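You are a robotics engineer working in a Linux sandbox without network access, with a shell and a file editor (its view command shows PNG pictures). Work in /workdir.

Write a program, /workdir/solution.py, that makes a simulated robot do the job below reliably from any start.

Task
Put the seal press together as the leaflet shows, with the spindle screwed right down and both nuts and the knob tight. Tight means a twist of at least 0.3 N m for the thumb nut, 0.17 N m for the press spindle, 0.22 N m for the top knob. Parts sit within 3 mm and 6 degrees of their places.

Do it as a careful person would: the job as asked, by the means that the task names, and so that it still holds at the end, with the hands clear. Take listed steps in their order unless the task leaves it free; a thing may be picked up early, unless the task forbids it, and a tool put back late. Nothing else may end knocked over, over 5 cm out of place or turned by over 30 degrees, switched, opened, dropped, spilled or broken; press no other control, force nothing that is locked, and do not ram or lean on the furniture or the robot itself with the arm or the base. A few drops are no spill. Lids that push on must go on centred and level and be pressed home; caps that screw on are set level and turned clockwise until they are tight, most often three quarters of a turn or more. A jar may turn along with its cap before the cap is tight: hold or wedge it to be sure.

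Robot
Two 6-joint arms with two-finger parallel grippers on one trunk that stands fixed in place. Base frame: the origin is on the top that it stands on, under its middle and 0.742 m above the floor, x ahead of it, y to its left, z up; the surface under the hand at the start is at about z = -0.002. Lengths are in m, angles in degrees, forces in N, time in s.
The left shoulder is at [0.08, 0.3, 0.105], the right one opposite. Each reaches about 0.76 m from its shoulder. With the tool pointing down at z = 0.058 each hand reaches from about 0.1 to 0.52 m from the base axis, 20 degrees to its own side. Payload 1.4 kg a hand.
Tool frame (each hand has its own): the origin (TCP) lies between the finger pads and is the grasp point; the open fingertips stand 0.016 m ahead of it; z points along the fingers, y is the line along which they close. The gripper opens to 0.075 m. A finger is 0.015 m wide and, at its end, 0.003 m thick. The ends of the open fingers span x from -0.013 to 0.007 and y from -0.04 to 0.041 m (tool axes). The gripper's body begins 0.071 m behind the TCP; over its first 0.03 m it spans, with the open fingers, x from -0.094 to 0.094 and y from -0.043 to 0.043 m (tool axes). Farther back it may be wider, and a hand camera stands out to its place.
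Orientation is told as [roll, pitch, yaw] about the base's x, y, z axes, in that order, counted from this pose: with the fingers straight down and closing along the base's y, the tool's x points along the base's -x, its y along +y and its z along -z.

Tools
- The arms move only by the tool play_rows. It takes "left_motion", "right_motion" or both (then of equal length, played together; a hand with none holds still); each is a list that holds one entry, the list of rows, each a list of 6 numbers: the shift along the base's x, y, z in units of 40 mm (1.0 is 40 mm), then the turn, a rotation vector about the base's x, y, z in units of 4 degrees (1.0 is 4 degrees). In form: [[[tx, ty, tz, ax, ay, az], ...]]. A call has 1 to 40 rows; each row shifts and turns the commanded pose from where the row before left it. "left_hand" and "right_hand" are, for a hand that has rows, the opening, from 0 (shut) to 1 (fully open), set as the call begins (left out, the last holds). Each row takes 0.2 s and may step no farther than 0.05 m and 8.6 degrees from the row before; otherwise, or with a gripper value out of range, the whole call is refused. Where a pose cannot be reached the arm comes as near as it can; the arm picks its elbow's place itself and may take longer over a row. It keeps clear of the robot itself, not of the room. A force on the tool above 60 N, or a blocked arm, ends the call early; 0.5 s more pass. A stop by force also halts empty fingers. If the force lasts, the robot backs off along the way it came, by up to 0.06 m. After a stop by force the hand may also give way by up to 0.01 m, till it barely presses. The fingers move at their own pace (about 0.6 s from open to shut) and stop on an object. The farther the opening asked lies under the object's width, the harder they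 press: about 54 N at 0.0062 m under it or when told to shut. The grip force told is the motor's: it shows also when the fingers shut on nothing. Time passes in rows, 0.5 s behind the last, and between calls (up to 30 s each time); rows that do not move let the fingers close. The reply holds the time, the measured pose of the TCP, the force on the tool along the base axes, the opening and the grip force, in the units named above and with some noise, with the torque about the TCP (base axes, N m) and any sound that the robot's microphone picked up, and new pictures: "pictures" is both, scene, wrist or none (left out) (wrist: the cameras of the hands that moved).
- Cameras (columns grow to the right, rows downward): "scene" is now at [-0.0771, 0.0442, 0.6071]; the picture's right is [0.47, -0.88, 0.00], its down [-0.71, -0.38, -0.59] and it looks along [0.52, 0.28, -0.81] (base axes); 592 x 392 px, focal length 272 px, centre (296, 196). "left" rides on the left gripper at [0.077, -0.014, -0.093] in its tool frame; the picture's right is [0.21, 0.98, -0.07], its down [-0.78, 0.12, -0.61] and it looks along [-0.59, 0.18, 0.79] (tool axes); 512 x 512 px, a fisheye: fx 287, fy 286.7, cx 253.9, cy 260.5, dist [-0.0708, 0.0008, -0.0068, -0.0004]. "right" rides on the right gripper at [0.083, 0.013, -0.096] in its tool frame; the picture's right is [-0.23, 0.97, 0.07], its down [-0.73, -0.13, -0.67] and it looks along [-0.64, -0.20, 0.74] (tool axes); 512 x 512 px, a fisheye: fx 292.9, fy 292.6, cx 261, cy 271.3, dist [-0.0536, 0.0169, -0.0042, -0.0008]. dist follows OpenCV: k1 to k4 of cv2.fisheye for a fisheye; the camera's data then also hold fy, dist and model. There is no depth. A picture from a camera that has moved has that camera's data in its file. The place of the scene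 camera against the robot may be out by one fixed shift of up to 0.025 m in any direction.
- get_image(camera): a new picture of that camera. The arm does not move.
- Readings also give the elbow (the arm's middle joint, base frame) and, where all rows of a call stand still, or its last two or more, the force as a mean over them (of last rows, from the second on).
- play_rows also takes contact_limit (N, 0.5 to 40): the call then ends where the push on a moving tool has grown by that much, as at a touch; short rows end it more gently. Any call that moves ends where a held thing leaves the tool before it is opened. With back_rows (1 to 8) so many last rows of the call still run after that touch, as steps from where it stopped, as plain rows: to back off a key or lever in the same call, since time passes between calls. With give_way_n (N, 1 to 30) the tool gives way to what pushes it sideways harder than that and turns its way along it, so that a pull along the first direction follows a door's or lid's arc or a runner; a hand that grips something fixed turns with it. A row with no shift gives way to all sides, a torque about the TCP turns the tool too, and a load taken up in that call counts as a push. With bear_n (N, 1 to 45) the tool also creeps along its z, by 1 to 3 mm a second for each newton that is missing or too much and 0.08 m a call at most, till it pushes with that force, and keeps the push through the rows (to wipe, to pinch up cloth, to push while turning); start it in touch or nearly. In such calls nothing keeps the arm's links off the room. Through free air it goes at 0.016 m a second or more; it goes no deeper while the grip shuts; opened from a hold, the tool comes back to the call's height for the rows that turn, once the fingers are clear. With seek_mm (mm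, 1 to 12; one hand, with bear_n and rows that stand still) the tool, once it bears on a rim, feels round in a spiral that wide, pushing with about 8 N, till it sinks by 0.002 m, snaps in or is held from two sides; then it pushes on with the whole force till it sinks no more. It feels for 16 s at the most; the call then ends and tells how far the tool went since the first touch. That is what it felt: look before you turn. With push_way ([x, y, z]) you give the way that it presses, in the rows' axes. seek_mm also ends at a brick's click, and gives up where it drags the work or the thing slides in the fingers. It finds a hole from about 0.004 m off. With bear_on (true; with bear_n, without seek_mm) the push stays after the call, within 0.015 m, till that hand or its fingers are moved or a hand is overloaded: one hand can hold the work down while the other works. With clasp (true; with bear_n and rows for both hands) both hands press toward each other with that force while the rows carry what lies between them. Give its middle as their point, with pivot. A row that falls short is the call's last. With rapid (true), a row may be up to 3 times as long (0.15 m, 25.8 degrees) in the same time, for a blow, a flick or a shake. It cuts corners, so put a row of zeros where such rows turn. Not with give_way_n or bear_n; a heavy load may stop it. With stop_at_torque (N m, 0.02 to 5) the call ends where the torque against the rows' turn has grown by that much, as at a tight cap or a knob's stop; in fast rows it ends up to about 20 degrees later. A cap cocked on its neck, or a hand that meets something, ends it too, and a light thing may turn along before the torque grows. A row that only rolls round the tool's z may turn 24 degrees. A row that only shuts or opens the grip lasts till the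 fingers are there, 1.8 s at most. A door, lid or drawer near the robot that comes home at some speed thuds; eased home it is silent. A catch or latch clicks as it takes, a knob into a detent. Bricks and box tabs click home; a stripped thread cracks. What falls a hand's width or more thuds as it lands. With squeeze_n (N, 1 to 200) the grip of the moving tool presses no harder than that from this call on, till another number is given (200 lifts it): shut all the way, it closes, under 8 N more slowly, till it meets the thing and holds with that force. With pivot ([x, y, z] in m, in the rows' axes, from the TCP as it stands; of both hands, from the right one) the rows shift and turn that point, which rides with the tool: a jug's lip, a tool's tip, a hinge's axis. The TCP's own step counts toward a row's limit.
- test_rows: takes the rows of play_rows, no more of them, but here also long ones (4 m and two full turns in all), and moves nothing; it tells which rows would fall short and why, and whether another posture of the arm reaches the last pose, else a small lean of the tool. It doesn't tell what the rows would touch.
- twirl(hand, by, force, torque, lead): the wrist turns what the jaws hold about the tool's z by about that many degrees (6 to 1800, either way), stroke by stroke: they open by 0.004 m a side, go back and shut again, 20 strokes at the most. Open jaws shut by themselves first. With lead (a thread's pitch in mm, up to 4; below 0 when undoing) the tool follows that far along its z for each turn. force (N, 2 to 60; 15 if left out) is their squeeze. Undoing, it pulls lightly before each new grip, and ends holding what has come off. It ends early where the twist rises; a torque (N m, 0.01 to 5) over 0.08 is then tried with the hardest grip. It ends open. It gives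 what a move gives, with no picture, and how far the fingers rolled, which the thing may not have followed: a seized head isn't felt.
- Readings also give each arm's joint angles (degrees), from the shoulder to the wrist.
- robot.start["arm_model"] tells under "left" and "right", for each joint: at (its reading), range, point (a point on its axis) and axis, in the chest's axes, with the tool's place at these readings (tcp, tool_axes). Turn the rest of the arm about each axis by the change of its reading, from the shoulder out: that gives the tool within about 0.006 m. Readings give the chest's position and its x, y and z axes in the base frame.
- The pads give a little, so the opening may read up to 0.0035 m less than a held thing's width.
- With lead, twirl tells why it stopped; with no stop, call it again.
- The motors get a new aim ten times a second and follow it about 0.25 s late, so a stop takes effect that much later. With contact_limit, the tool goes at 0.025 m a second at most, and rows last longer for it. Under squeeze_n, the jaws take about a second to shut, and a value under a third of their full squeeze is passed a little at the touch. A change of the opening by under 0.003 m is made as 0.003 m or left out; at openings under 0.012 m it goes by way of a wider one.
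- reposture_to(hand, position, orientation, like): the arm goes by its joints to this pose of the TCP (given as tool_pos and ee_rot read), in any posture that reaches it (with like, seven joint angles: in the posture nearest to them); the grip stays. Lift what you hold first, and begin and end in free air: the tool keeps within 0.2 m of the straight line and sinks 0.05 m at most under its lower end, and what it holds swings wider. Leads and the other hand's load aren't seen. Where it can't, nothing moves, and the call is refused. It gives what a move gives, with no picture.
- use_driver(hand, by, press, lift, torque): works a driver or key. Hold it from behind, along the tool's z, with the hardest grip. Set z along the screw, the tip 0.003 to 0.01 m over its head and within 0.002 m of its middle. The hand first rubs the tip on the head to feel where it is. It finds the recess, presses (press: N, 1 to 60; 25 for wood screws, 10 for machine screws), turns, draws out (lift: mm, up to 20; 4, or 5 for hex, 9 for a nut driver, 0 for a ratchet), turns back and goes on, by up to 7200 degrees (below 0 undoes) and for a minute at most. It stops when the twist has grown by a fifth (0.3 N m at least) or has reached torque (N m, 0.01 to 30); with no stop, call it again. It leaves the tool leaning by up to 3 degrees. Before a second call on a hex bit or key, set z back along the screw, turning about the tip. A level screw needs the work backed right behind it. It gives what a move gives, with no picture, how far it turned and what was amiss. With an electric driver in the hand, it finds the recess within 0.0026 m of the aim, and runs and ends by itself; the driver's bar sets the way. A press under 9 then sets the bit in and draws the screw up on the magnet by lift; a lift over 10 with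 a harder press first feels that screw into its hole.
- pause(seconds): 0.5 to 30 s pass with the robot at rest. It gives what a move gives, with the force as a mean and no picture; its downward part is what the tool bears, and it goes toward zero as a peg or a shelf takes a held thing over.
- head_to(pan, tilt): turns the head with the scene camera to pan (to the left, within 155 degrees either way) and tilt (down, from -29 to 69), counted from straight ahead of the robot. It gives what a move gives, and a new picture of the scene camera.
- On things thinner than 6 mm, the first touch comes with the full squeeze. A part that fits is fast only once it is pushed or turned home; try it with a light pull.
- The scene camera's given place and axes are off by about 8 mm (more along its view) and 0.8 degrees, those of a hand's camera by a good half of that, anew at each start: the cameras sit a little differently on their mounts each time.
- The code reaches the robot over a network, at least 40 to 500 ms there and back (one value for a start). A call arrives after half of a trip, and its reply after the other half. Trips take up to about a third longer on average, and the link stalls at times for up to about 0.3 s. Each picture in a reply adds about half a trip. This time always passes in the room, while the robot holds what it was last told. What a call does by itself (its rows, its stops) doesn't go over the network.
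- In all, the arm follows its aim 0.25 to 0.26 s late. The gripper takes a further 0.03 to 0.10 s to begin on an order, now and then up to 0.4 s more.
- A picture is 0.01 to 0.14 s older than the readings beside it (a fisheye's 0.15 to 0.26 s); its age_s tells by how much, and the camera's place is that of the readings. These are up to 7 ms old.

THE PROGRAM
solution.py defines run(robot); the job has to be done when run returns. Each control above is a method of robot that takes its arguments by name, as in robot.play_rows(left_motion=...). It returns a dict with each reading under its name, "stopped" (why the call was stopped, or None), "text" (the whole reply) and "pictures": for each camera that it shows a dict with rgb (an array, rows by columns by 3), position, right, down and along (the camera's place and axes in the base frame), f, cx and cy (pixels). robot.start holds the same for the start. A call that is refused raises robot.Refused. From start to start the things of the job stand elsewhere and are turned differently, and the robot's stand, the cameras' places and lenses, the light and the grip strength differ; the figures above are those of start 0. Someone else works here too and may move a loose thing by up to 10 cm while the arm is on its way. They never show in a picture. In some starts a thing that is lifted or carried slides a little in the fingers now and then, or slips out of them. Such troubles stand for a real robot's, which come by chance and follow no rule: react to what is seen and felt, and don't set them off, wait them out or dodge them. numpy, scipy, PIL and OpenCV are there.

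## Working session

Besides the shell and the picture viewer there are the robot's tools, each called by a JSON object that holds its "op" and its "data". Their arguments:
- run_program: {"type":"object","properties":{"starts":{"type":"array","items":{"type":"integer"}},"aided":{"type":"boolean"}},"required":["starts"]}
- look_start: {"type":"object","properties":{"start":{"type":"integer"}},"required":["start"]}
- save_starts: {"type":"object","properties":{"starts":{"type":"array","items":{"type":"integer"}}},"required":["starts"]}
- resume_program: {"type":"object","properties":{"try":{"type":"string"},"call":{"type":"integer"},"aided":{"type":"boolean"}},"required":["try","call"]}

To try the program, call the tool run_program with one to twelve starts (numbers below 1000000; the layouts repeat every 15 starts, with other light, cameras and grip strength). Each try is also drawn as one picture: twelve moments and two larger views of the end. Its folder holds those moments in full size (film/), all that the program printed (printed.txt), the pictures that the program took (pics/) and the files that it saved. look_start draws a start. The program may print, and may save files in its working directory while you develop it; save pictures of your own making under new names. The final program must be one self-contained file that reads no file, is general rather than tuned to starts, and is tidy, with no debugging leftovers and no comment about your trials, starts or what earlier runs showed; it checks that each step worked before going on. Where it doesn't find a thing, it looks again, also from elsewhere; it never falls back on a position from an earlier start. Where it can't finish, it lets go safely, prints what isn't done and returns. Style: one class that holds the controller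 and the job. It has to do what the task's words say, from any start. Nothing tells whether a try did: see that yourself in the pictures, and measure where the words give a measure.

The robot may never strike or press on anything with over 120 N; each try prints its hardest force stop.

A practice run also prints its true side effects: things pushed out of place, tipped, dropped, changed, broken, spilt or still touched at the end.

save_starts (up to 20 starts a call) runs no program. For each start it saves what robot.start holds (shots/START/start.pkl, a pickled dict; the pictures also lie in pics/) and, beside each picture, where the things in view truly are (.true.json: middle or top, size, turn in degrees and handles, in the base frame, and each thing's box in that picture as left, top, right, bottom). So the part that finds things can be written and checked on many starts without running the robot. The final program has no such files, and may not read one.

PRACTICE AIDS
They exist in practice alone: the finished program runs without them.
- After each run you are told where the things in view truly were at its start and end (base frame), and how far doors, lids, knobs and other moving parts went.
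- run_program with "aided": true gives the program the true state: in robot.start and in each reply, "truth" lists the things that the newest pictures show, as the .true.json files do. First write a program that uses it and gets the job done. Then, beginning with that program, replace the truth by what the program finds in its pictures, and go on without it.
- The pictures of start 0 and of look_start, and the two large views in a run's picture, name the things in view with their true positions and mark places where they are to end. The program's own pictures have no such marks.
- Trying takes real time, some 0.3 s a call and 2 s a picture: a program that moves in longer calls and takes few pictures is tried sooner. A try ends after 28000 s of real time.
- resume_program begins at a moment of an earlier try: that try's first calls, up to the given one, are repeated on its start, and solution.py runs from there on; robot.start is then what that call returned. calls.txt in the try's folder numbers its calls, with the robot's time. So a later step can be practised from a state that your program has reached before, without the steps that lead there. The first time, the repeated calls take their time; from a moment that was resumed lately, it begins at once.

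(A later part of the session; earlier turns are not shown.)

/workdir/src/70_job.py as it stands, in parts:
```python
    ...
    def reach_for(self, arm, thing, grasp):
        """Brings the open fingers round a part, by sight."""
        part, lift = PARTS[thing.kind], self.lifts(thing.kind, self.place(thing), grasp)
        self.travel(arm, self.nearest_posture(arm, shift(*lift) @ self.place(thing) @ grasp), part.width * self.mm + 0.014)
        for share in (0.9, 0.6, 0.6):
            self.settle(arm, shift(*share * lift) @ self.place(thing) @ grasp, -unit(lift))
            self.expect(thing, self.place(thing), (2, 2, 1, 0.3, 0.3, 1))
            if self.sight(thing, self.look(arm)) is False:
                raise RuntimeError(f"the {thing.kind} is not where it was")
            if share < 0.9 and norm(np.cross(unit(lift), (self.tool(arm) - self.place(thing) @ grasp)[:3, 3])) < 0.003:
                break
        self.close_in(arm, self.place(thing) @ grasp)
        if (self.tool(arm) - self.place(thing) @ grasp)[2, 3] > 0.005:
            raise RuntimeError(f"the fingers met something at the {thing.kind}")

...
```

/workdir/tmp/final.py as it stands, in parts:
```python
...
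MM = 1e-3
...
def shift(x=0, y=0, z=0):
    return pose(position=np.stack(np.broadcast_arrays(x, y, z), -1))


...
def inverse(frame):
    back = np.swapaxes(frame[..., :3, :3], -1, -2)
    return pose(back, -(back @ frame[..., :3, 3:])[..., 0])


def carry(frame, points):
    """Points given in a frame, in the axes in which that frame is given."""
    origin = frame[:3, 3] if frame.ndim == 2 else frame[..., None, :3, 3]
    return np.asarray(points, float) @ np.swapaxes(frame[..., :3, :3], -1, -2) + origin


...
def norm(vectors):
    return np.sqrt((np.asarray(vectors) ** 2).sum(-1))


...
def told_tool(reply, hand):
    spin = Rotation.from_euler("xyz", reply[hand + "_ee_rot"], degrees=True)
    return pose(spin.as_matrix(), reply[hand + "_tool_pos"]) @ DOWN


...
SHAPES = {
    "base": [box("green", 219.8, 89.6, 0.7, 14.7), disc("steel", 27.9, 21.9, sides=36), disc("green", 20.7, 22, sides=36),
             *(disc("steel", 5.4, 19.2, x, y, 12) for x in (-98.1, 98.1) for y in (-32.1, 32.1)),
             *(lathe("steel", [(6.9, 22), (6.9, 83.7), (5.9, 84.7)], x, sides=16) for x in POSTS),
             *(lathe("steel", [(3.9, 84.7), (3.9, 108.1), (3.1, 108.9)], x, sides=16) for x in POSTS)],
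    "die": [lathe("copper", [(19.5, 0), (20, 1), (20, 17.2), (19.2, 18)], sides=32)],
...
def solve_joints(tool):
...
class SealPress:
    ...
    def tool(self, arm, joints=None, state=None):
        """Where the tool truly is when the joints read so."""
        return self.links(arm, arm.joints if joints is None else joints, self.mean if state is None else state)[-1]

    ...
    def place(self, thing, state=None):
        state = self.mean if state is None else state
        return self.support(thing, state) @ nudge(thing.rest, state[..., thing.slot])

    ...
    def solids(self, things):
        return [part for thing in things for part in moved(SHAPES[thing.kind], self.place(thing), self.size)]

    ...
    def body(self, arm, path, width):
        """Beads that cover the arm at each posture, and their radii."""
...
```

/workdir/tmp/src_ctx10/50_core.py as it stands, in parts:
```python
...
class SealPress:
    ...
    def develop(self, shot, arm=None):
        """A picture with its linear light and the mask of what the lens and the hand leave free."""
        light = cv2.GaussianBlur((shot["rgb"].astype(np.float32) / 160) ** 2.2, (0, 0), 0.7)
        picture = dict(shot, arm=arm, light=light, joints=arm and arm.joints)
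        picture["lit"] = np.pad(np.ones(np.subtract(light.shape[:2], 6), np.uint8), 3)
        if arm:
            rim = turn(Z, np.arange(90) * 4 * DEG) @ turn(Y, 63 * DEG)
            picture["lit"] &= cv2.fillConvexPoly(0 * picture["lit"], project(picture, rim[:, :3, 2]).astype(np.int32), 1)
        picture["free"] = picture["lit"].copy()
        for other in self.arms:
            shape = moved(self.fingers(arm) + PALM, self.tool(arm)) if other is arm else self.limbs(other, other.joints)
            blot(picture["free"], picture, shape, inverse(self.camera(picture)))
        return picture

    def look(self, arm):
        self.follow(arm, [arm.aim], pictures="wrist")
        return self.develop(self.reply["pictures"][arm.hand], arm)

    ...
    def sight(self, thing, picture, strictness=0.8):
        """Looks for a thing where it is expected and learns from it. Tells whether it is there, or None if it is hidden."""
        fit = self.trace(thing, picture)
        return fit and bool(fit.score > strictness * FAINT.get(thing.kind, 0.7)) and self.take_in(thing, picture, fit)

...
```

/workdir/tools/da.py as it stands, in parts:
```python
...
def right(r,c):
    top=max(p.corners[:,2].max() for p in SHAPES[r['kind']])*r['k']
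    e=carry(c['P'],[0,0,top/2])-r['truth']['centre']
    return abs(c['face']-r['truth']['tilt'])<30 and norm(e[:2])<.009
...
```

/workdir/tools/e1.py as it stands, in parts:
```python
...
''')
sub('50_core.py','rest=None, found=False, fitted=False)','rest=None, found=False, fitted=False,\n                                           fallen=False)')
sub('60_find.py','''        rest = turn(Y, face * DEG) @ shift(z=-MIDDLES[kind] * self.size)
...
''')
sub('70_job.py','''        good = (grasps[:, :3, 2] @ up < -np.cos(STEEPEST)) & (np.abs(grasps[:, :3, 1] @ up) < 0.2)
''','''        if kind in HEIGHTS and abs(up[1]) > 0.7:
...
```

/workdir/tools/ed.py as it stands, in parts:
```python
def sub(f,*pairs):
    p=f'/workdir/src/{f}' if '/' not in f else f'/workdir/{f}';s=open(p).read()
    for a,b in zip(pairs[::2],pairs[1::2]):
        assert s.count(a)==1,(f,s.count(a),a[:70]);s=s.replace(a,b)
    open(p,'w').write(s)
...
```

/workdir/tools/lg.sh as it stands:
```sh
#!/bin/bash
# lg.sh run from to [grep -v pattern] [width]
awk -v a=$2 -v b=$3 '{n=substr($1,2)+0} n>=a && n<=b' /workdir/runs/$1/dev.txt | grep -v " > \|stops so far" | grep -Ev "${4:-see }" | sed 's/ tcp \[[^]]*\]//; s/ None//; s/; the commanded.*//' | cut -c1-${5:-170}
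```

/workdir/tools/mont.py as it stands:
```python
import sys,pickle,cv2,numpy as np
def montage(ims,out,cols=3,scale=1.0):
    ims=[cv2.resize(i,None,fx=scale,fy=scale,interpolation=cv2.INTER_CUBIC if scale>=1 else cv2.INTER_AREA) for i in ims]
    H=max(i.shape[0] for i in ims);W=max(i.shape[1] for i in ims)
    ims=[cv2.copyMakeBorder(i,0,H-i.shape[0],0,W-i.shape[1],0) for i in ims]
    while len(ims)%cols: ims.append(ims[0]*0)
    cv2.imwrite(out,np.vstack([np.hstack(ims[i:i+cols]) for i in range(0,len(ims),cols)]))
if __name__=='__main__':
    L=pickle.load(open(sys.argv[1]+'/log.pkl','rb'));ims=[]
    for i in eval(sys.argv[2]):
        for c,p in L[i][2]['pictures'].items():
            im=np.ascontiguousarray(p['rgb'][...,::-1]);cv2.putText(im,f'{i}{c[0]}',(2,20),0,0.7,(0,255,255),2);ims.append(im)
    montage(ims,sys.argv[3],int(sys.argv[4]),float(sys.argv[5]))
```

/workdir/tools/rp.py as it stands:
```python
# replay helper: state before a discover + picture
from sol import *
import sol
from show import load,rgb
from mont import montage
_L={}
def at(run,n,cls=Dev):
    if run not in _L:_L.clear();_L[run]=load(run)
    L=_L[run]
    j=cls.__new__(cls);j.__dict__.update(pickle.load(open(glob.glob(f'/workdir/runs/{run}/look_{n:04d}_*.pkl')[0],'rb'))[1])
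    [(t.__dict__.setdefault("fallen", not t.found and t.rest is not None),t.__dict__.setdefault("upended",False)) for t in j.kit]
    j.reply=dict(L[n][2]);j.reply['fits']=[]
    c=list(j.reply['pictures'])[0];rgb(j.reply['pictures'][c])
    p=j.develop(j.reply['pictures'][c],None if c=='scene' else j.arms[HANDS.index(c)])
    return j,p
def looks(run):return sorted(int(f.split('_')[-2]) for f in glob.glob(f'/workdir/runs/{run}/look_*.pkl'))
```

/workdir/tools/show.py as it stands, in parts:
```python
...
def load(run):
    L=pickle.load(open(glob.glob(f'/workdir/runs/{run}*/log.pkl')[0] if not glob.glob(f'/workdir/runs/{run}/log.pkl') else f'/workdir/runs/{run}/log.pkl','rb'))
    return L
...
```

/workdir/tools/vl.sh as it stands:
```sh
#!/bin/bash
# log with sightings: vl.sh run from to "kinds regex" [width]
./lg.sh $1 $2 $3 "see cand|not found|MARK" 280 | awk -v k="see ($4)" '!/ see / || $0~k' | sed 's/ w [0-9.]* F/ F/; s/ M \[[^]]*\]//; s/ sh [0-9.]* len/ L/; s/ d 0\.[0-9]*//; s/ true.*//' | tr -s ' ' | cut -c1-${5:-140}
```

View /workdir/tmp/a.png

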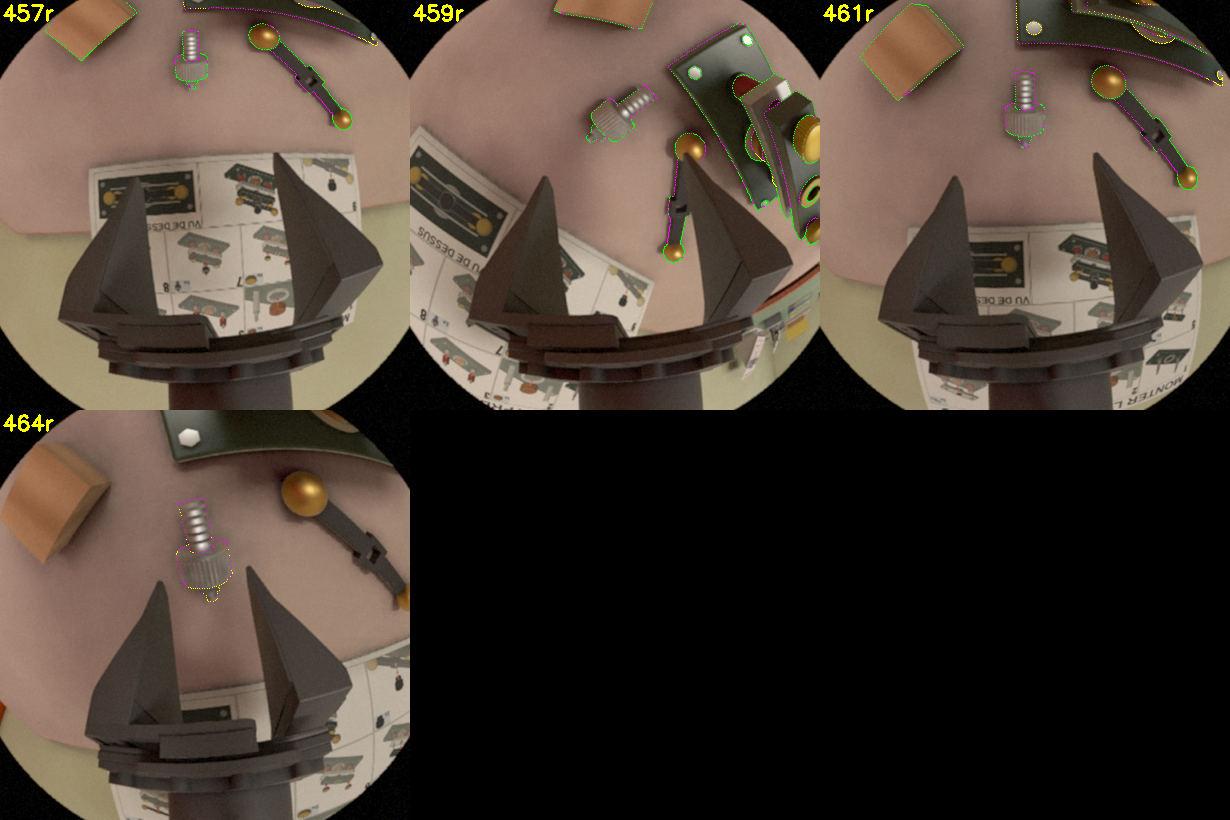

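```bash
cd /workdir/tools && python3 - <<'E'
import glob,re,collections,numpy as np
gone=[];found=collections.defaultdict(list);reach=collections.defaultdict(list)
for f in sorted(glob.glob('/workdir/runs/0[123]?_start*/dev.txt')):
    if int(f.split('/')[3][:3]) not in (19,27,28,35):continue
    L=open(f).read().split('\n');inl=ins=None
    for i,l in enumerate(L):
        if 'is not where it was' in l:
            m=re.search(r'see (.*?) no sc ([\d.]+).*chi (-?\d+)',L[i-1]);e=re.search(r'err \[(.*?)\]',L[i-1])
            gone.append(f"{f.split('/')[3][9:]}:{m[1]}:{m[2]}:chi{m[3]}:{int(np.linalg.norm(np.array(e[1].split(),float))) if e else '?'}" if m else '?')
        if m:=re.search(r'> locate (.*)',l):inl=m[1]
        if '< locate' in l or 'TROUBLE' in l:inl=None
        if m:=re.search(r'> seize \w+ (.*?) \[',l):ins=m[1]
        if '< seize' in l or 'TROUBLE' in l:ins=None
        if inl and (m:=re.search(r'FOUND %s True face \d+ sc ([\d.]+)'%inl,l)):found[inl].append(float(m[1]))
        if ins and (m:=re.search(r'see %s OK sc ([\d.]+)'%ins,l)):reach[ins].append(float(m[1]))
print(' '.join(gone))
for k in found:print(k,'found',np.percentile(found[k],[0,3,10,50]).round(2),'reach',np.percentile(reach[k],[0,3,10,50]).round(2))
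E
```

```text
43:sleeve:0.00:chi-1:97 45:knob:0.52:chi-1:0 45:knob:0.51:chi-1:0 45:knob:0.29:chi-1:1 45:knob:0.53:chi-1:1 45:knob:0.52:chi-1:0 45:knob:0.53:chi-1:0 45:knob:0.54:chi-1:0 45:knob:0.50:chi-1:0 45:knob:0.53:chi-1:0 45:knob:0.05:chi-1:1 45:knob:0.05:chi-1:2 45:knob:0.49:chi-1:0 47:bridge:0.04:chi-1:55 ? 50:nut:0.96:chi-1:3 50:nut:0.81:chi-1:4 60:die:0.07:chi-1:89 61:sleeve:0.00:chi-1:93 62:sleeve:0.00:chi-1:72 74:bridge:0.01:chi-1:65 77:sleeve:0.01:chi-1:88 1002:nut:0.01:chi-1:87 1035:bridge:0.04:chi-1:61 1044:die:0.07:chi-1:84 1052:plate:0.10:chi-1:85 1061:knob:0.00:chi-1:72 1063:spindle:0.39:chi-1:3 1063:spindle:0.40:chi-1:2 1063:spindle:0.34:chi-1:3 1063:spindle:0.41:chi-1:3 1063:spindle:0.36:chi-1:3 1063:spindle:0.38:chi-1:3 1063:spindle:0.42:chi-1:3 1063:spindle:0.37:chi-1:3 1063:spindle:0.41:chi-1:3 1063:spindle:0.38:chi-1:2 1063:spindle:0.39:chi-1:3 1063:spindle:0.41:chi-1:3 1105:sleeve:0.02:chi-1:79
die found [0.88 0.89 0.91 0.98] reach [0.77 0.85 0.89 0.96]
sleeve found [0.84 0.92 0.95 0.98] reach [0.7  0.9  0.92 0.97]
plate found [0.77 0.77 0.79 0.94] reach [0.75 0.82 0.85 0.91]
bridge found [0.69 0.71 0.77 0.9 ] reach [0.65 0.74 0.77 0.85]
nut found [0.73 0.77 0.81 0.97] reach [0.57 0.68 0.8  0.96]
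spindle found [0.53 0.53 0.55 0.65] reach [0.42 0.46 0.5  0.67]
fly arm found [0.76 0.8  0.85 0.95] reach [0.57 0.67 0.7  0.82]
knob found [0.71 0.77 0.79 0.88] reach [0.59 0.68 0.8  0.91]
```

```bash
cd /workdir/tools && export OMP_NUM_THREADS=1 OPENBLAS_NUM_THREADS=1; rm -f ../tmp/sp?.pkl; time (KINDS=spindle python3 dt.py sp 0 2 '028*' '035*' & KINDS=spindle python3 dt.py sp 1 2 '028*' '035*'; wait); cat > sp.py <<'E'
from da import *
rows=[]
for r in R:
    top=max(p.corners[:,2].max() for p in SHAPES[r['kind']])*r['k']
    ok=[c for c in r['c'] if c['col'].min()>.22]
    g=[c['score'] for c in ok if right(r,c)];near=[c['score'] for c in ok if not right(r,c) and norm((carry(c['P'],[0,0,top/2])-r['truth']['centre'])[:2])<.04]
    far=[c['score'] for c in ok if norm((carry(c['P'],[0,0,top/2])-r['truth']['centre'])[:2])>=.04]
    rows.append((max(g+[0]),max(near+[0]),max(far+[0]),r['run'][9:],r['n'],r['truth']['tilt'],r['d']))
A=np.array([r[:3] for r in rows]);print(len(A));print(np.percentile(A,[0,5,10,25,50,75,90,100],axis=0).T)
for r in sorted(rows)[:14]:print('%.2f %.2f %.2f %s %d %d %.2f'%r)
E
python3 sp.py sp
```

```text
102
[[0.   0.41 0.55 0.61 0.68 0.74 0.77 0.85]
 [0.   0.   0.   0.   0.51 0.58 0.62 0.71]
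 [0.   0.   0.   0.   0.   0.37 0.46 0.54]]
0.00 0.00 0.00 1040 229 0 0.27
0.00 0.56 0.00 77 421 90 0.22
0.00 0.58 0.50 77 17 90 0.22
0.00 0.58 0.52 76 235 90 0.25
0.00 0.65 0.37 76 319 90 0.29
0.41 0.41 0.40 1061 320 90 0.24
0.44 0.37 0.35 1063 455 90 0.19
0.50 0.42 0.00 1063 795 90 0.23
0.51 0.40 0.35 1063 565 90 0.20
0.53 0.61 0.00 71 320 90 0.26
0.55 0.45 0.28 1063 615 90 0.21
0.55 0.49 0.00 1063 457 90 0.23
0.56 0.42 0.34 1063 474 90 0.23
0.57 0.47 0.00 77 49 90 0.27
real	2m55.220s
user	5m17.726s
sys	0m2.324s
```

```bash
cd /workdir/tools && python3 - <<'E'
from ed import *
sub('50_core.py', '''        """A picture with its linear light and the mask of what the lens and the hand leave free."""
        light = cv2.GaussianBlur((shot["rgb"].astype(np.float32) / 160) ** 2.2, (0, 0), 0.7)
        picture = dict(shot, arm=arm, light=light, joints=arm and arm.joints)
''','''        """A picture, brightened if it is dim, with its linear light and the mask of what the lens and the hand leave free."""
        rgb = cv2.convertScaleAbs(shot["rgb"], alpha=130 / np.clip(np.percentile(shot["rgb"].mean(2), 70), 80, 130))
        light = cv2.GaussianBlur((rgb / np.float32(160)) ** 2.2, (0, 0), 0.7)
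        picture = dict(shot, rgb=rgb, arm=arm, light=light, joints=arm and arm.joints)
''')
sub('70_job.py', 'if self.sight(thing, self.look(arm)) is False:', 'if self.sight(thing, self.look(arm), 0.55) is False:')
E
cd .. && ./build.sh && cd tools; export OMP_NUM_THREADS=1 OPENBLAS_NUM_THREADS=1; rm -f ../tmp/sq?.pkl; (KINDS=spindle python3 dt.py sq 0 2 '028*' '035*' & KINDS=spindle python3 dt.py sq 1 2 '028*' '035*'; wait); python3 sp.py sq
```

```text
102
[[0.   0.4  0.58 0.63 0.7  0.75 0.79 0.85]
 [0.   0.   0.   0.   0.53 0.6  0.64 0.72]
 [0.   0.   0.   0.   0.   0.4  0.5  0.54]]
0.00 0.00 0.00 1040 229 0 0.27
0.00 0.58 0.52 76 235 90 0.25
0.00 0.59 0.00 77 421 90 0.22
0.00 0.60 0.52 77 17 90 0.22
0.00 0.65 0.37 76 319 90 0.29
0.40 0.44 0.41 1061 320 90 0.24
0.53 0.45 0.37 1063 795 90 0.23
0.54 0.45 0.41 1063 455 90 0.19
0.56 0.60 0.00 1061 450 90 0.19
0.56 0.48 0.00 77 49 90 0.27
0.58 0.50 0.00 76 439 90 0.22
0.59 0.63 0.00 71 320 90 0.26
0.60 0.44 0.00 1063 474 90 0.23
0.60 0.52 0.00 1063 457 90 0.23
```

```bash
cd /workdir/tools && ./vl.sh 035_start1105 605 640 "fly arm" 150 | head -40; cat d3.py | head -20; ./vl.sh 035_start1040 225 280 "nut" 150 | head -50
```

```text
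[605 1016s] see fly arm OK sc 0.87 L 285 chi 1 [-0.2 0.5 -0.1 1. 0. -0.] err [-2. 0.3 1.2]
[605 1016s] FOUND knob True face 0 sc 0.87 col 0.73 len 95 chi 0 [252. 253. 15.] err [-2.8 1.1 1.3]
[605 1016s] < locate F [0.7 -0.4 2.6] [0.255 0.252 0.01] yaw 85.0 tilt 0
[605 1016s] < staging F [0.7 -0.4 2.6] [0.255 0.252 0.01] yaw 85.0 tilt 0
[623 1044s] < shove F [0.6 -0.1 -8.0] [0.279 0.357 0.01] yaw 104.0 tilt 0
[624 1046s] STOPPED play_rows stopped in row 4 (left hand): the force on the tool passed its limit at 71 N (the readings are from after the stop)
[624 1046s] !!! TROUBLE the left arm stopped in row 4 (left hand): the force on the tool passed its limit at 71 N (the readings are from after the sto
[629 1050s] < height_on_seat F [-0.1 0.2 -1.9] [0.279 0.357 0.01] yaw 104.0 tilt 0
[631 1054s] see fly arm no sc 0.30 L 302 chi -1 [-1. 0.6 -0.9 -0.1 0.1 0.3] err [-9. 7.4 -6.9]
[631 1054s] FOUND knob True face 0 sc 0.99 col 0.76 len 97 chi 0 [277. 357. 15.] err [-1.5 -0. 1.4]
[633 1064s] see fly arm no sc 0.12 L 169 chi -1 [1.1 0.5 0.3 0.3 0.2 -0.1] err [-9. 7.4 -6.9]
[633 1064s] FOUND knob True face 0 sc 0.91 col 0.71 len 132 chi 1 [277. 357. 15.] err [-1.6 0.3 1.7]
[633 1064s] < locate F [-1.6 -0.2 0.0] [0.279 0.357 0.01] yaw 104.0 tilt 0
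# d3.py run a b name : per call pose of the tool and truth of a thing
from sol import *
import sys
run=sys.argv[1];a,b=map(int,sys.argv[2:4]);name=sys.argv[4]
L=pickle.load(open(f'../runs/{run}/log.pkl','rb'))
for i in range(a,min(b,len(L))):
    n,k,r=L[i];h=[h for h in HANDS if h+'_motion' in k]
    if not h: continue
    h=h[0];T=told_tool(r,h)
    print(i,len(k[h+'_motion'][0]),(T[:3,3]/MM).round(),'z',T[:3,2].round(2),'F',r[h+'_force'],'w',r[h+'_grip_width'],r[h+'_grip_force'],k.get('squeeze_n',''),[(t['centre'],t['yaw'],t['tilt']) for t in r.get('truth') or [] if NAMES.get(t['name'])==name])
[225 344s] see nut OK sc 0.91 L 117 chi 1 [0.6 -0.1 -0.9 0.6 -0.9 10.8] err [3. -1.8 1.2]
[225 344s] FOUND nut True face 90 sc 0.83 col 0.62 len 105 chi 1 [410. -158. 11.] err [4.8 -1. 8.6]
[227 350s] see nut OK sc 0.89 L 61 chi 0 [-0.2 -0. -0.2 0.6 0.1 0.3] err [2.9 -1.8 1.3]
[227 350s] FOUND nut True face 0 sc 0.85 col 0.58 len 86 chi 0 [411. -158. 8.] err [2.7 -3. 2.9]
[229 357s] see nut OK sc 0.85 L 89 chi 0 [-0.2 0.1 0.1 0.1 -0.1 2.8] err [2.8 -1.8 1.3]
[229 357s] FOUND nut True face 0 sc 0.77 col 0.48 len 109 chi 2 [411. -157. 7.] err [3.2 -1.9 2.4]
[229 357s] < locate F [5.8 0.5 1.5] [0.408 -0.155 0.002] yaw -49.0 tilt 0
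[232 367s] see nut OK sc 0.88 L 138 chi 1 [0.2 1. -1.5 -0.1 -0. 0.3] err [3.1 -1.6 2.2]
[234 369s] see nut OK sc 0.80 L 141 chi 0 [-0.1 0.3 -1.2 -0. -0. -0.2] err [2.8 -1.7 1.9]
[238 374s] !!! TROUBLE the right arm met something @ step>fetch>take>seize>reach_for>close_in>glide
[244 380s] < height_on_seat F [-0.2 0.4 -2.1] [0.408 -0.155 0.002] yaw -49.0 tilt 0
[246 383s] see nut OK sc 0.93 L 115 chi 1 [0.4 -0. -0.6 0.6 -0.7 0.1] err [2.8 -1.8 1.2]
[246 383s] FOUND nut True face 0 sc 0.88 col 0.59 len 89 chi 1 [411. -158. 8.] err [2.6 -2.8 2.7]
[246 383s] < locate F [-4.4 -3.0 -0.9] [0.408 -0.155 0.002] yaw -49.0 tilt 0
[249 390s] see nut OK sc 0.82 L 131 chi 1 [0.8 1.5 -1.8 -0.1 0. -0.2] err [2.8 -2.2 2.4]
[251 393s] see nut OK sc 0.82 L 139 chi 0 [0.7 -0.1 -1.2 -0.1 0. -0.2] err [3.2 -2.5 2.1]
[255 397s] !!! TROUBLE the right arm met something @ step>fetch>take>seize>reach_for>close_in>glide
[261 403s] < height_on_seat F [0.6 0.2 -3.3] [0.408 -0.155 0.002] yaw -49.0 tilt 0
[263 406s] see nut OK sc 0.92 L 115 chi 0 [0.1 0. -0.4 0.8 -0.1 -2.2] err [2.7 -1.8 1.2]
[263 406s] FOUND nut True face 0 sc 0.87 col 0.59 len 93 chi 1 [411. -158. 7.] err [2.5 -2.8 2.5]
[263 406s] < locate F [-5.3 -2.5 -2.2] [0.408 -0.155 0.002] yaw -49.0 tilt 0
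[266 414s] see nut OK sc 0.92 L 79 chi 0 [-0.4 0.7 -0.7 -0. -0. 0.1] err [1.9 -2.5 2.4]
[268 417s] see nut OK sc 0.96 L 80 chi 0 [0.4 0.4 -0.8 -0. 0. -0.2] err [1.8 -2.5 2.4]
[272 421s] < seize F [-3.8 -2.6 0.6] part [-80.3 -59.6 0.1] tilt [0. -0.] yaw -124.5 [0.409 -0.154 0.002] yaw -49.0 tilt 0
[274 423s] see nut held OK sc 0.96 L 92 chi 2 [0.7 1.1 -0.5 -0.3 0.3 -0.] err [2. -3.3 2.6]
[274 423s] < take F [4.7 2.6 -0.6] part [-80.2 -57. 36.7] tilt [0. 0.] yaw -124.6 [0.406 -0.156 0.038] yaw -49.0 tilt 0
[274 423s] < fetch [-0.7 -0.7 19.3] F [4.7 2.6 -0.6] part [-80.2 -57. 36.7] tilt [0. 0.] yaw -124.6 [0.406 -0.156 0.038] yaw -49.0 tilt 0
[276 427s] see nut held OK sc 0.97 L 109 chi 2 [1.3 0.8 -1.4 -0.4 0.3 0.] err [3.9 -3.8 3.]
[276 427s] see nut no sc 0.88 L 38 chi -1 [-0.1 -0.4 -0.1 -0.4 -0.1 3.] err [2.8 -1.9 1.2]
[276 427s] < bring [-61.4 0. 101.] F [4.1 1.3 1.5] part [-62.8 -0.2 122.2] tilt [0.2 -0.1] yaw -89.9 [0.35 -0.177 0.122] yaw -15.0 tilt 0
[278 430s] see nut held OK sc 0.98 L 107 chi 1 [0.9 0.8 -1.2 -0.1 0.2 0.] err [3. -3.1 2.9]
[278 430s] see nut OK sc 0.87 L 45 chi 1 [-0.2 -0.6 -0.1 -0.5 -0.2 -2.2] err [2.8 -2. 1.1]
[280 433s] see nut held OK sc 0.99 L 109 chi 1 [0.8 0.6 -1. -0.1 0.2 -0.] err [4.2 -4.5 2.2]
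[280 433s] see nut no sc 0.87 L 17 chi -1 [-0.1 -0.2 -0. 0. -0.1 0.4] err [2.8 -2. 1.1]
```

```bash
cd /workdir/tools && python3 d3.py 035_start1105 604 660 "fly arm" | cut -c1-175 | awk 'NR<26 || /\(\[/'; python3 show.py 035_start1105 "[605,631,633]" 0.8 - 3 1
```

```text
604 6 [208. 264. 146.] z [ 0.29 -0.05 -0.95] F [0.8, -1.3, 1.7] w 0.0747 0.1  [([0.318, 0.211, 0.136], 141.0, 0)]
605 1 [210. 264. 146.] z [ 0.3  -0.06 -0.95] F [0.7, -0.4, 2.6] w 0.0747 0.2  [([0.318, 0.211, 0.136], 141.0, 0)]
606 20 [245. 221.  71.] z [ 0.39 -0.12 -0.91] F [1.0, -1.5, 0.6] w 0.0125 0.1  [([0.318, 0.211, 0.136], 141.0, 0)]
607 2 [244. 218.  62.] z [ 0.39 -0.12 -0.91] F [1.1, 1.1, 3.3] w 0.0125 0.1  [([0.318, 0.211, 0.136], 141.0, 0)]
608 2 [244. 218.  50.] z [ 0.4  -0.12 -0.91] F [1.1, -0.4, 0.5] w 0.0125 0.1  [([0.318, 0.211, 0.136], 141.0, 0)]
609 2 [244. 216.  39.] z [ 0.4  -0.13 -0.91] F [1.2, 1.6, 2.2] w 0.0125 0.1  [([0.318, 0.211, 0.136], 141.0, 0)]
610 2 [244. 217.  28.] z [ 0.4  -0.13 -0.91] F [-0.2, -0.6, 2.4] w 0.0125 0.0  [([0.318, 0.211, 0.136], 141.0, 0)]
611 1 [245. 216.  26.] z [ 0.4  -0.13 -0.91] F [0.3, 1.3, 1.8] w 0.0125 0.0  [([0.318, 0.211, 0.136], 141.0, 0)]
612 2 [247. 223.  27.] z [ 0.4  -0.13 -0.91] F [1.6, -2.1, 1.7] w 0.0125 0.0  [([0.318, 0.211, 0.136], 141.0, 0)]
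613 2 [251. 234.  27.] z [ 0.41 -0.13 -0.9 ] F [0.8, -3.6, 0.9] w 0.0125 0.1  [([0.318, 0.211, 0.136], 141.0, 0)]
614 2 [253. 246.  27.] z [ 0.41 -0.13 -0.9 ] F [-1.3, 0.1, -0.1] w 0.0125 0.1  [([0.318, 0.211, 0.136], 141.0, 0)]
615 2 [256. 257.  28.] z [ 0.41 -0.12 -0.91] F [1.3, -2.7, 2.3] w 0.0125 0.1  [([0.318, 0.211, 0.136], 141.0, 0)]
616 2 [259. 270.  27.] z [ 0.41 -0.11 -0.91] F [1.4, -1.5, 1.2] w 0.0125 0.1  [([0.318, 0.211, 0.136], 141.0, 0)]
617 2 [261. 281.  28.] z [ 0.41 -0.11 -0.91] F [1.5, -1.7, 0.2] w 0.0125 0.0  [([0.318, 0.211, 0.136], 141.0, 0)]
618 2 [264. 293.  26.] z [ 0.4  -0.1  -0.91] F [-0.4, -1.3, -0.1] w 0.0125 0.1  [([0.318, 0.211, 0.136], 141.0, 0)]
619 2 [267. 305.  26.] z [ 0.39 -0.1  -0.91] F [-1.9, 1.2, -1.6] w 0.0125 0.0  [([0.318, 0.211, 0.136], 141.0, 0)]
620 2 [268. 317.  25.] z [ 0.39 -0.09 -0.91] F [-2.0, -0.6, -2.3] w 0.0125 0.1  [([0.318, 0.211, 0.136], 141.0, 0)]
621 2 [273. 328.  26.] z [ 0.4  -0.09 -0.91] F [-2.2, -1.3, -1.5] w 0.0125 0.0  [([0.318, 0.211, 0.136], 141.0, 0)]
622 2 [274. 335.  25.] z [ 0.39 -0.09 -0.92] F [-0.9, -1.1, -0.5] w 0.0125 0.2  [([0.318, 0.211, 0.136], 141.0, 0)]
623 5 [270. 336.  69.] z [ 0.38 -0.08 -0.92] F [0.6, -0.1, -8.0] w 0.0125 0.1  [([0.321, 0.208, 0.14], 143.0, 17)]
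624 17 [244. 350.  93.] z [ 0.22  0.   -0.98] F [0.7, -0.4, 0.5] w 0.075 0.1  [([0.325, 0.204, 0.144], 150.0, 39)]
625 1 [243. 351.  93.] z [ 0.22  0.01 -0.98] F [1.6, 0.0, 1.3] w 0.075 0.0 200 [([0.325, 0.204, 0.144], 150.0, 39)]
626 2 [242. 351. 100.] z [ 0.21  0.01 -0.98] F [-0.7, -1.1, -2.2] w 0.075 0.0  [([0.325, 0.204, 0.144], 150.0, 39)]
627 2 [241. 351. 112.] z [ 0.21  0.02 -0.98] F [-2.6, 0.2, -2.3] w 0.075 0.0  [([0.325, 0.204, 0.144], 150.0, 39)]
628 2 [242. 353. 125.] z [ 0.21  0.02 -0.98] F [-0.6, -1.5, -2.8] w 0.075 0.0  [([0.325, 0.204, 0.144], 150.0, 39)]
629 2 [239. 353. 131.] z [ 0.2   0.03 -0.98] F [-0.1, 0.2, -1.9] w 0.075 0.1  [([0.325, 0.204, 0.144], 150.0, 39)]
630 15 [208. 262. 148.] z [ 0.28 -0.04 -0.96] F [-0.8, 1.2, 0.9] w 0.075 0.0  [([0.325, 0.204, 0.144], 151.0, 39)]
631 1 [208. 262. 148.] z [ 0.28 -0.04 -0.96] F [-0.7, 0.9, -0.6] w 0.075 0.1  [([0.325, 0.204, 0.144], 151.0, 39)]
632 17 [273. 360. 105.] z [ 0.02  0.04 -1.  ] F [-0.3, -0.4, 1.3] w 0.075 0.0  [([0.325, 0.204, 0.144], 151.0, 39)]
633 1 [274. 361. 104.] z [ 0.03  0.04 -1.  ] F [-1.6, -0.2, 0.0] w 0.075 0.1  [([0.325, 0.204, 0.144], 151.0, 39)]
634 9 [273. 360.  58.] z [ 0.14  0.07 -0.99] F [-0.5, 0.8, 1.5] w 0.043 0.1  [([0.325, 0.204, 0.144], 151.0, 39)]
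635 5 [279. 362.  55.] z [ 0.17  0.08 -0.98] F [-0.3, 0.5, 1.6] w 0.043 0.2  [([0.325, 0.204, 0.144], 151.0, 39)]
636 1 [279. 362.  54.] z [ 0.17  0.08 -0.98] F [0.3, 0.9, 0.3] w 0.043 0.1  [([0.325, 0.204, 0.144], 151.0, 39)]
637 5 [276. 360.  44.] z [ 0.15  0.08 -0.99] F [-0.4, -0.1, 2.7] w 0.043 0.0  [([0.325, 0.204, 0.144], 151.0, 39)]
638 1 [276. 360.  44.] z [ 0.15  0.08 -0.99] F [-1.1, 0.3, 2.3] w 0.043 0.0  [([0.325, 0.204, 0.144], 151.0, 39)]
639 2 [276. 361.  37.] z [ 0.15  0.08 -0.99] F [0.1, -0.9, 0.7] w 0.043 0.0  [([0.325, 0.204, 0.144], 151.0, 39)]
640 2 [276. 361.  27.] z [ 0.15  0.08 -0.99] F [-0.2, -1.6, 1.8] w 0.043 0.0  [([0.325, 0.204, 0.144], 151.0, 39)]
641 1 [276. 361.  24.] z [ 0.15  0.08 -0.99] F [0.4, -0.4, 2.0] w 0.043 0.0  [([0.325, 0.204, 0.144], 151.0, 39)]
642 1 [276. 361.  24.] z [ 0.16  0.08 -0.98] F [3.1, -0.8, 6.3] w 0.0278 51.6 200 [([0.325, 0.204, 0.144], 151.0, 39)]
643 4 [276. 361.  60.] z [ 0.17  0.08 -0.98] F [0.1, 0.0, -2.7] w 0.0278 51.9  [([0.325, 0.204, 0.144], 151.0, 39)]
644 1 [274. 361.  60.] z [ 0.16  0.07 -0.98] F [0.8, -1.1, -2.9] w 0.0278 52.0  [([0.325, 0.204, 0.144], 151.0, 39)]
645 10 [314. 220. 178.] z [ 0.14  0.18 -0.97] F [-2.8, 6.9, -0.5] w 0.0278 52.0  [([0.323, 0.202, 0.144], 153.0, 40)]
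646 1 [314. 220. 178.] z [ 0.14  0.18 -0.97] F [-1.7, 7.0, -0.9] w 0.0278 52.0  [([0.323, 0.202, 0.144], 154.0, 40)]
647 8 [296. 202. 169.] z [ 0.07  0.09 -0.99] F [-1.3, 2.8, 3.1] w 0.0278 52.0  [([0.322, 0.21, 0.141], -111.0, 17)]
648 1 [296. 202. 169.] z [ 0.07  0.09 -0.99] F [-0.9, 3.9, 2.4] w 0.0278 52.3  [([0.322, 0.21, 0.141], -111.0, 17)]
649 7 [298. 204. 169.] z [ 0.07  0.09 -0.99] F [-3.3, 0.5, 4.8] w 0.0278 51.8  [([0.322, 0.21, 0.141], -111.0, 17)]
650 1 [298. 204. 169.] z [ 0.07  0.09 -0.99] F [-3.2, -0.4, 5.3] w 0.0278 52.3  [([0.322, 0.21, 0.141], -111.0, 17)]
651 7 [299. 206. 169.] z [ 0.08  0.1  -0.99] F [-7.3, 1.1, 6.2] w 0.0278 52.2  [([0.322, 0.21, 0.141], -111.0, 17)]
652 6 [302. 210. 168.] z [ 0.08  0.12 -0.99] F [-14.5, 2.6, 3.8] w 0.0278 51.9  [([0.322, 0.211, 0.14], -112.0, 17)]
653 1 [302. 210. 167.] z [ 0.08  0.12 -0.99] F [-9.5, 1.6, 8.1] w 0.0278 51.8  [([0.322, 0.211, 0.14], -112.0, 17)]
654 1 [302. 211. 165.] z [ 0.09  0.12 -0.99] F [-10.0, 2.4, 10.4] w 0.0278 52.1  [([0.322, 0.211, 0.14], -112.0, 17)]
655 25 [374. 195. 173.] z [-0.04 -0.31 -0.95] F [-5.0, 0.5, -3.1] w 0.0278 51.7  [([0.318, 0.211, 0.136], -114.0, 0)]
656 4 [375. 194. 173.] z [-0.04 -0.31 -0.95] F [-3.9, 1.2, -3.3] w 0.0278 51.9  [([0.318, 0.211, 0.136], -114.0, 0)]
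657 1 [375. 194. 174.] z [-0.04 -0.31 -0.95] F [-5.0, 1.7, -3.9] w 0.0278 51.6  [([0.318, 0.211, 0.136], -114.0, 0)]
658 1 [375. 194. 174.] z [-0.04 -0.31 -0.95] F [-2.8, 1.2, -1.4] w 0.0278 51.9  [([0.318, 0.211, 0.136], -114.0, 0)]
659 1 [375. 193. 175.] z [-0.04 -0.31 -0.95] F [-2.2, 1.9, -1.7] w 0.0278 52.0  [([0.318, 0.211, 0.136], -114.0, 0)]
```

View /workdir/tmp/a.png

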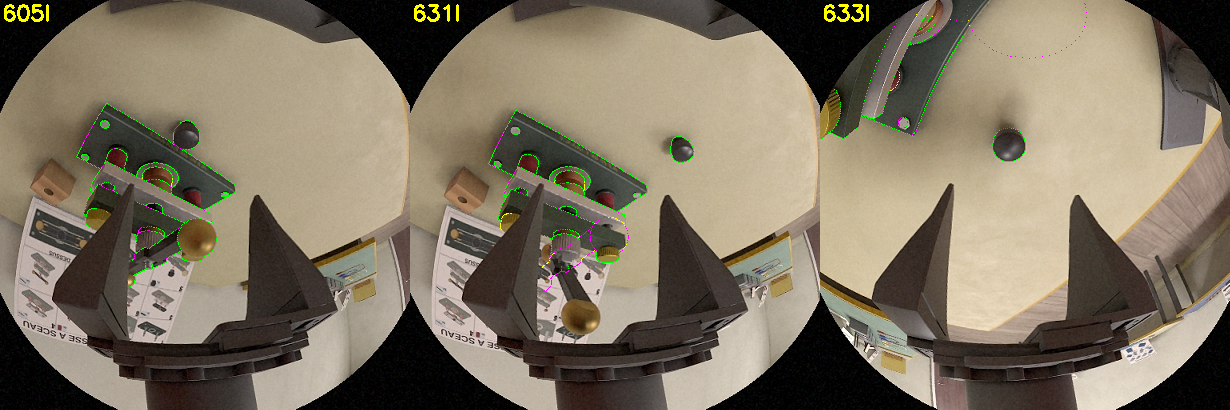

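```bash
cd /workdir/tools && cat > cl.py <<'E'
# cl.py run look a b : model clearance per call
from rp import *
run=sys.argv[1];n,a,b=map(int,sys.argv[2:5])
j,p=at(run,n);L=load(run);arm=p['arm']
for i in range(a,b):
    r=L[i][2];J=solve_joints(shift(*-arm.foot)@told_tool(r,arm.hand));w=r[arm.hand+'_grip_width']
    P,R=j.body(arm,[J],w);best=[]
    for t in j.things:
        for q in j.solids([t]):
            d=(P[0]@q.planes[:,:3].T+q.planes[:,3]).max(1)-R;k=d.argmin();best.append((d[k],t.kind,q.paint,k))
    T=j.tool(arm,J)
    print(i,'F',r[arm.hand+'_force'],'M',r[arm.hand+'_ft_torque'],'tcp',(carry(inverse(j.place(j.base)),T[:3,3])/MM).round(),*[f"{k} {d/MM:.1f} {(carry(inverse(T),P[0,m])/MM).round()}" for d,k,_,m in sorted(best)[:3]])
print((inverse(j.place(j.base))@T).round(2),T[:3,:3].round(2))
E
python3 cl.py 035_start1040 229 234 239;python3 cl.py 035_start1040 246 252 256; python3 show.py 035_start1040 "[234,251]" 0.8 - 3 1
```

```text
234 F [0.3, 1.2, 1.3] M [-0.05, 0.01, -0.04] tcp [-78. -59.  40.] nut 10.5 [  5. -22.  13.] base 10.8 [ 5. 22. 13.] plate 17.2 [  2.  38. -47.]
235 F [-2.0, -1.2, 0.4] M [-0.08, 0.02, -0.06] tcp [-79. -60.  31.] base 2.2 [ 5. 22. 13.] nut 5.3 [  5. -22.  13.] bridge 9.5 [ 90.  15. -99.]
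236 F [-0.4, 0.9, 18.4] M [0.03, 0.45, -0.04] tcp [-80. -60.  28.] base 0.3 [ 5. 22. 13.] nut 6.1 [  5. -22.  13.] bridge 8.0 [ 90.  15. -99.]
237 F [0.5, 0.7, 21.0] M [0.07, 0.51, -0.03] tcp [-79. -60.  28.] base 0.4 [ 5. 22. 13.] nut 5.9 [  5. -22.  13.] bridge 7.8 [ 90.  15. -99.]
238 F [3.6, -0.6, -0.3] M [0.02, -0.02, 0.07] tcp [-78. -60.  42.] nut 12.2 [  5. -22.  13.] base 12.5 [ 5. 22. 13.] plate 17.9 [  2.  38. -47.]
[[-0.42  0.91  0.   -0.08]
 [ 0.91  0.42 -0.01 -0.06]
 [-0.01  0.   -1.    0.04]
 [ 0.    0.    0.    1.  ]] [[-0.45 -0.89  0.  ]
 [-0.89  0.45  0.01]
 [-0.01  0.   -1.  ]]
252 F [-0.3, 0.0, 2.2] M [0.04, 0.04, -0.04] tcp [-79. -59.  33.] base 3.4 [ 5. 22. 13.] nut 7.2 [ -4. -22.  13.] bridge 10.8 [ 90.  15. -99.]
253 F [2.9, 1.6, 17.1] M [0.09, 0.53, -0.16] tcp [-80. -60.  29.] base 0.6 [ 5. 22. 13.] nut 6.0 [-4. 22. 13.] bridge 7.2 [ 90.  15. -99.]
254 F [-0.8, 0.8, 22.1] M [0.14, 0.56, -0.13] tcp [-80. -59.  28.] base 0.2 [ 5. 22. 13.] nut 5.7 [-4. 22. 13.] bridge 6.9 [ 90.  15. -99.]
255 F [1.2, 0.1, -2.4] M [-0.04, -0.04, 0.04] tcp [-79. -61.  37.] base 7.9 [ 5. 22. 13.] nut 10.4 [-4. 22. 13.] bridge 15.8 [ 90.  15. -99.]
[[-0.4   0.92 -0.   -0.08]
 [ 0.92  0.4  -0.   -0.06]
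 [ 0.   -0.   -1.    0.04]
 [ 0.    0.    0.    1.  ]] [[-0.47 -0.88  0.  ]
 [-0.88  0.47 -0.  ]
 [ 0.   -0.   -1.  ]]
```

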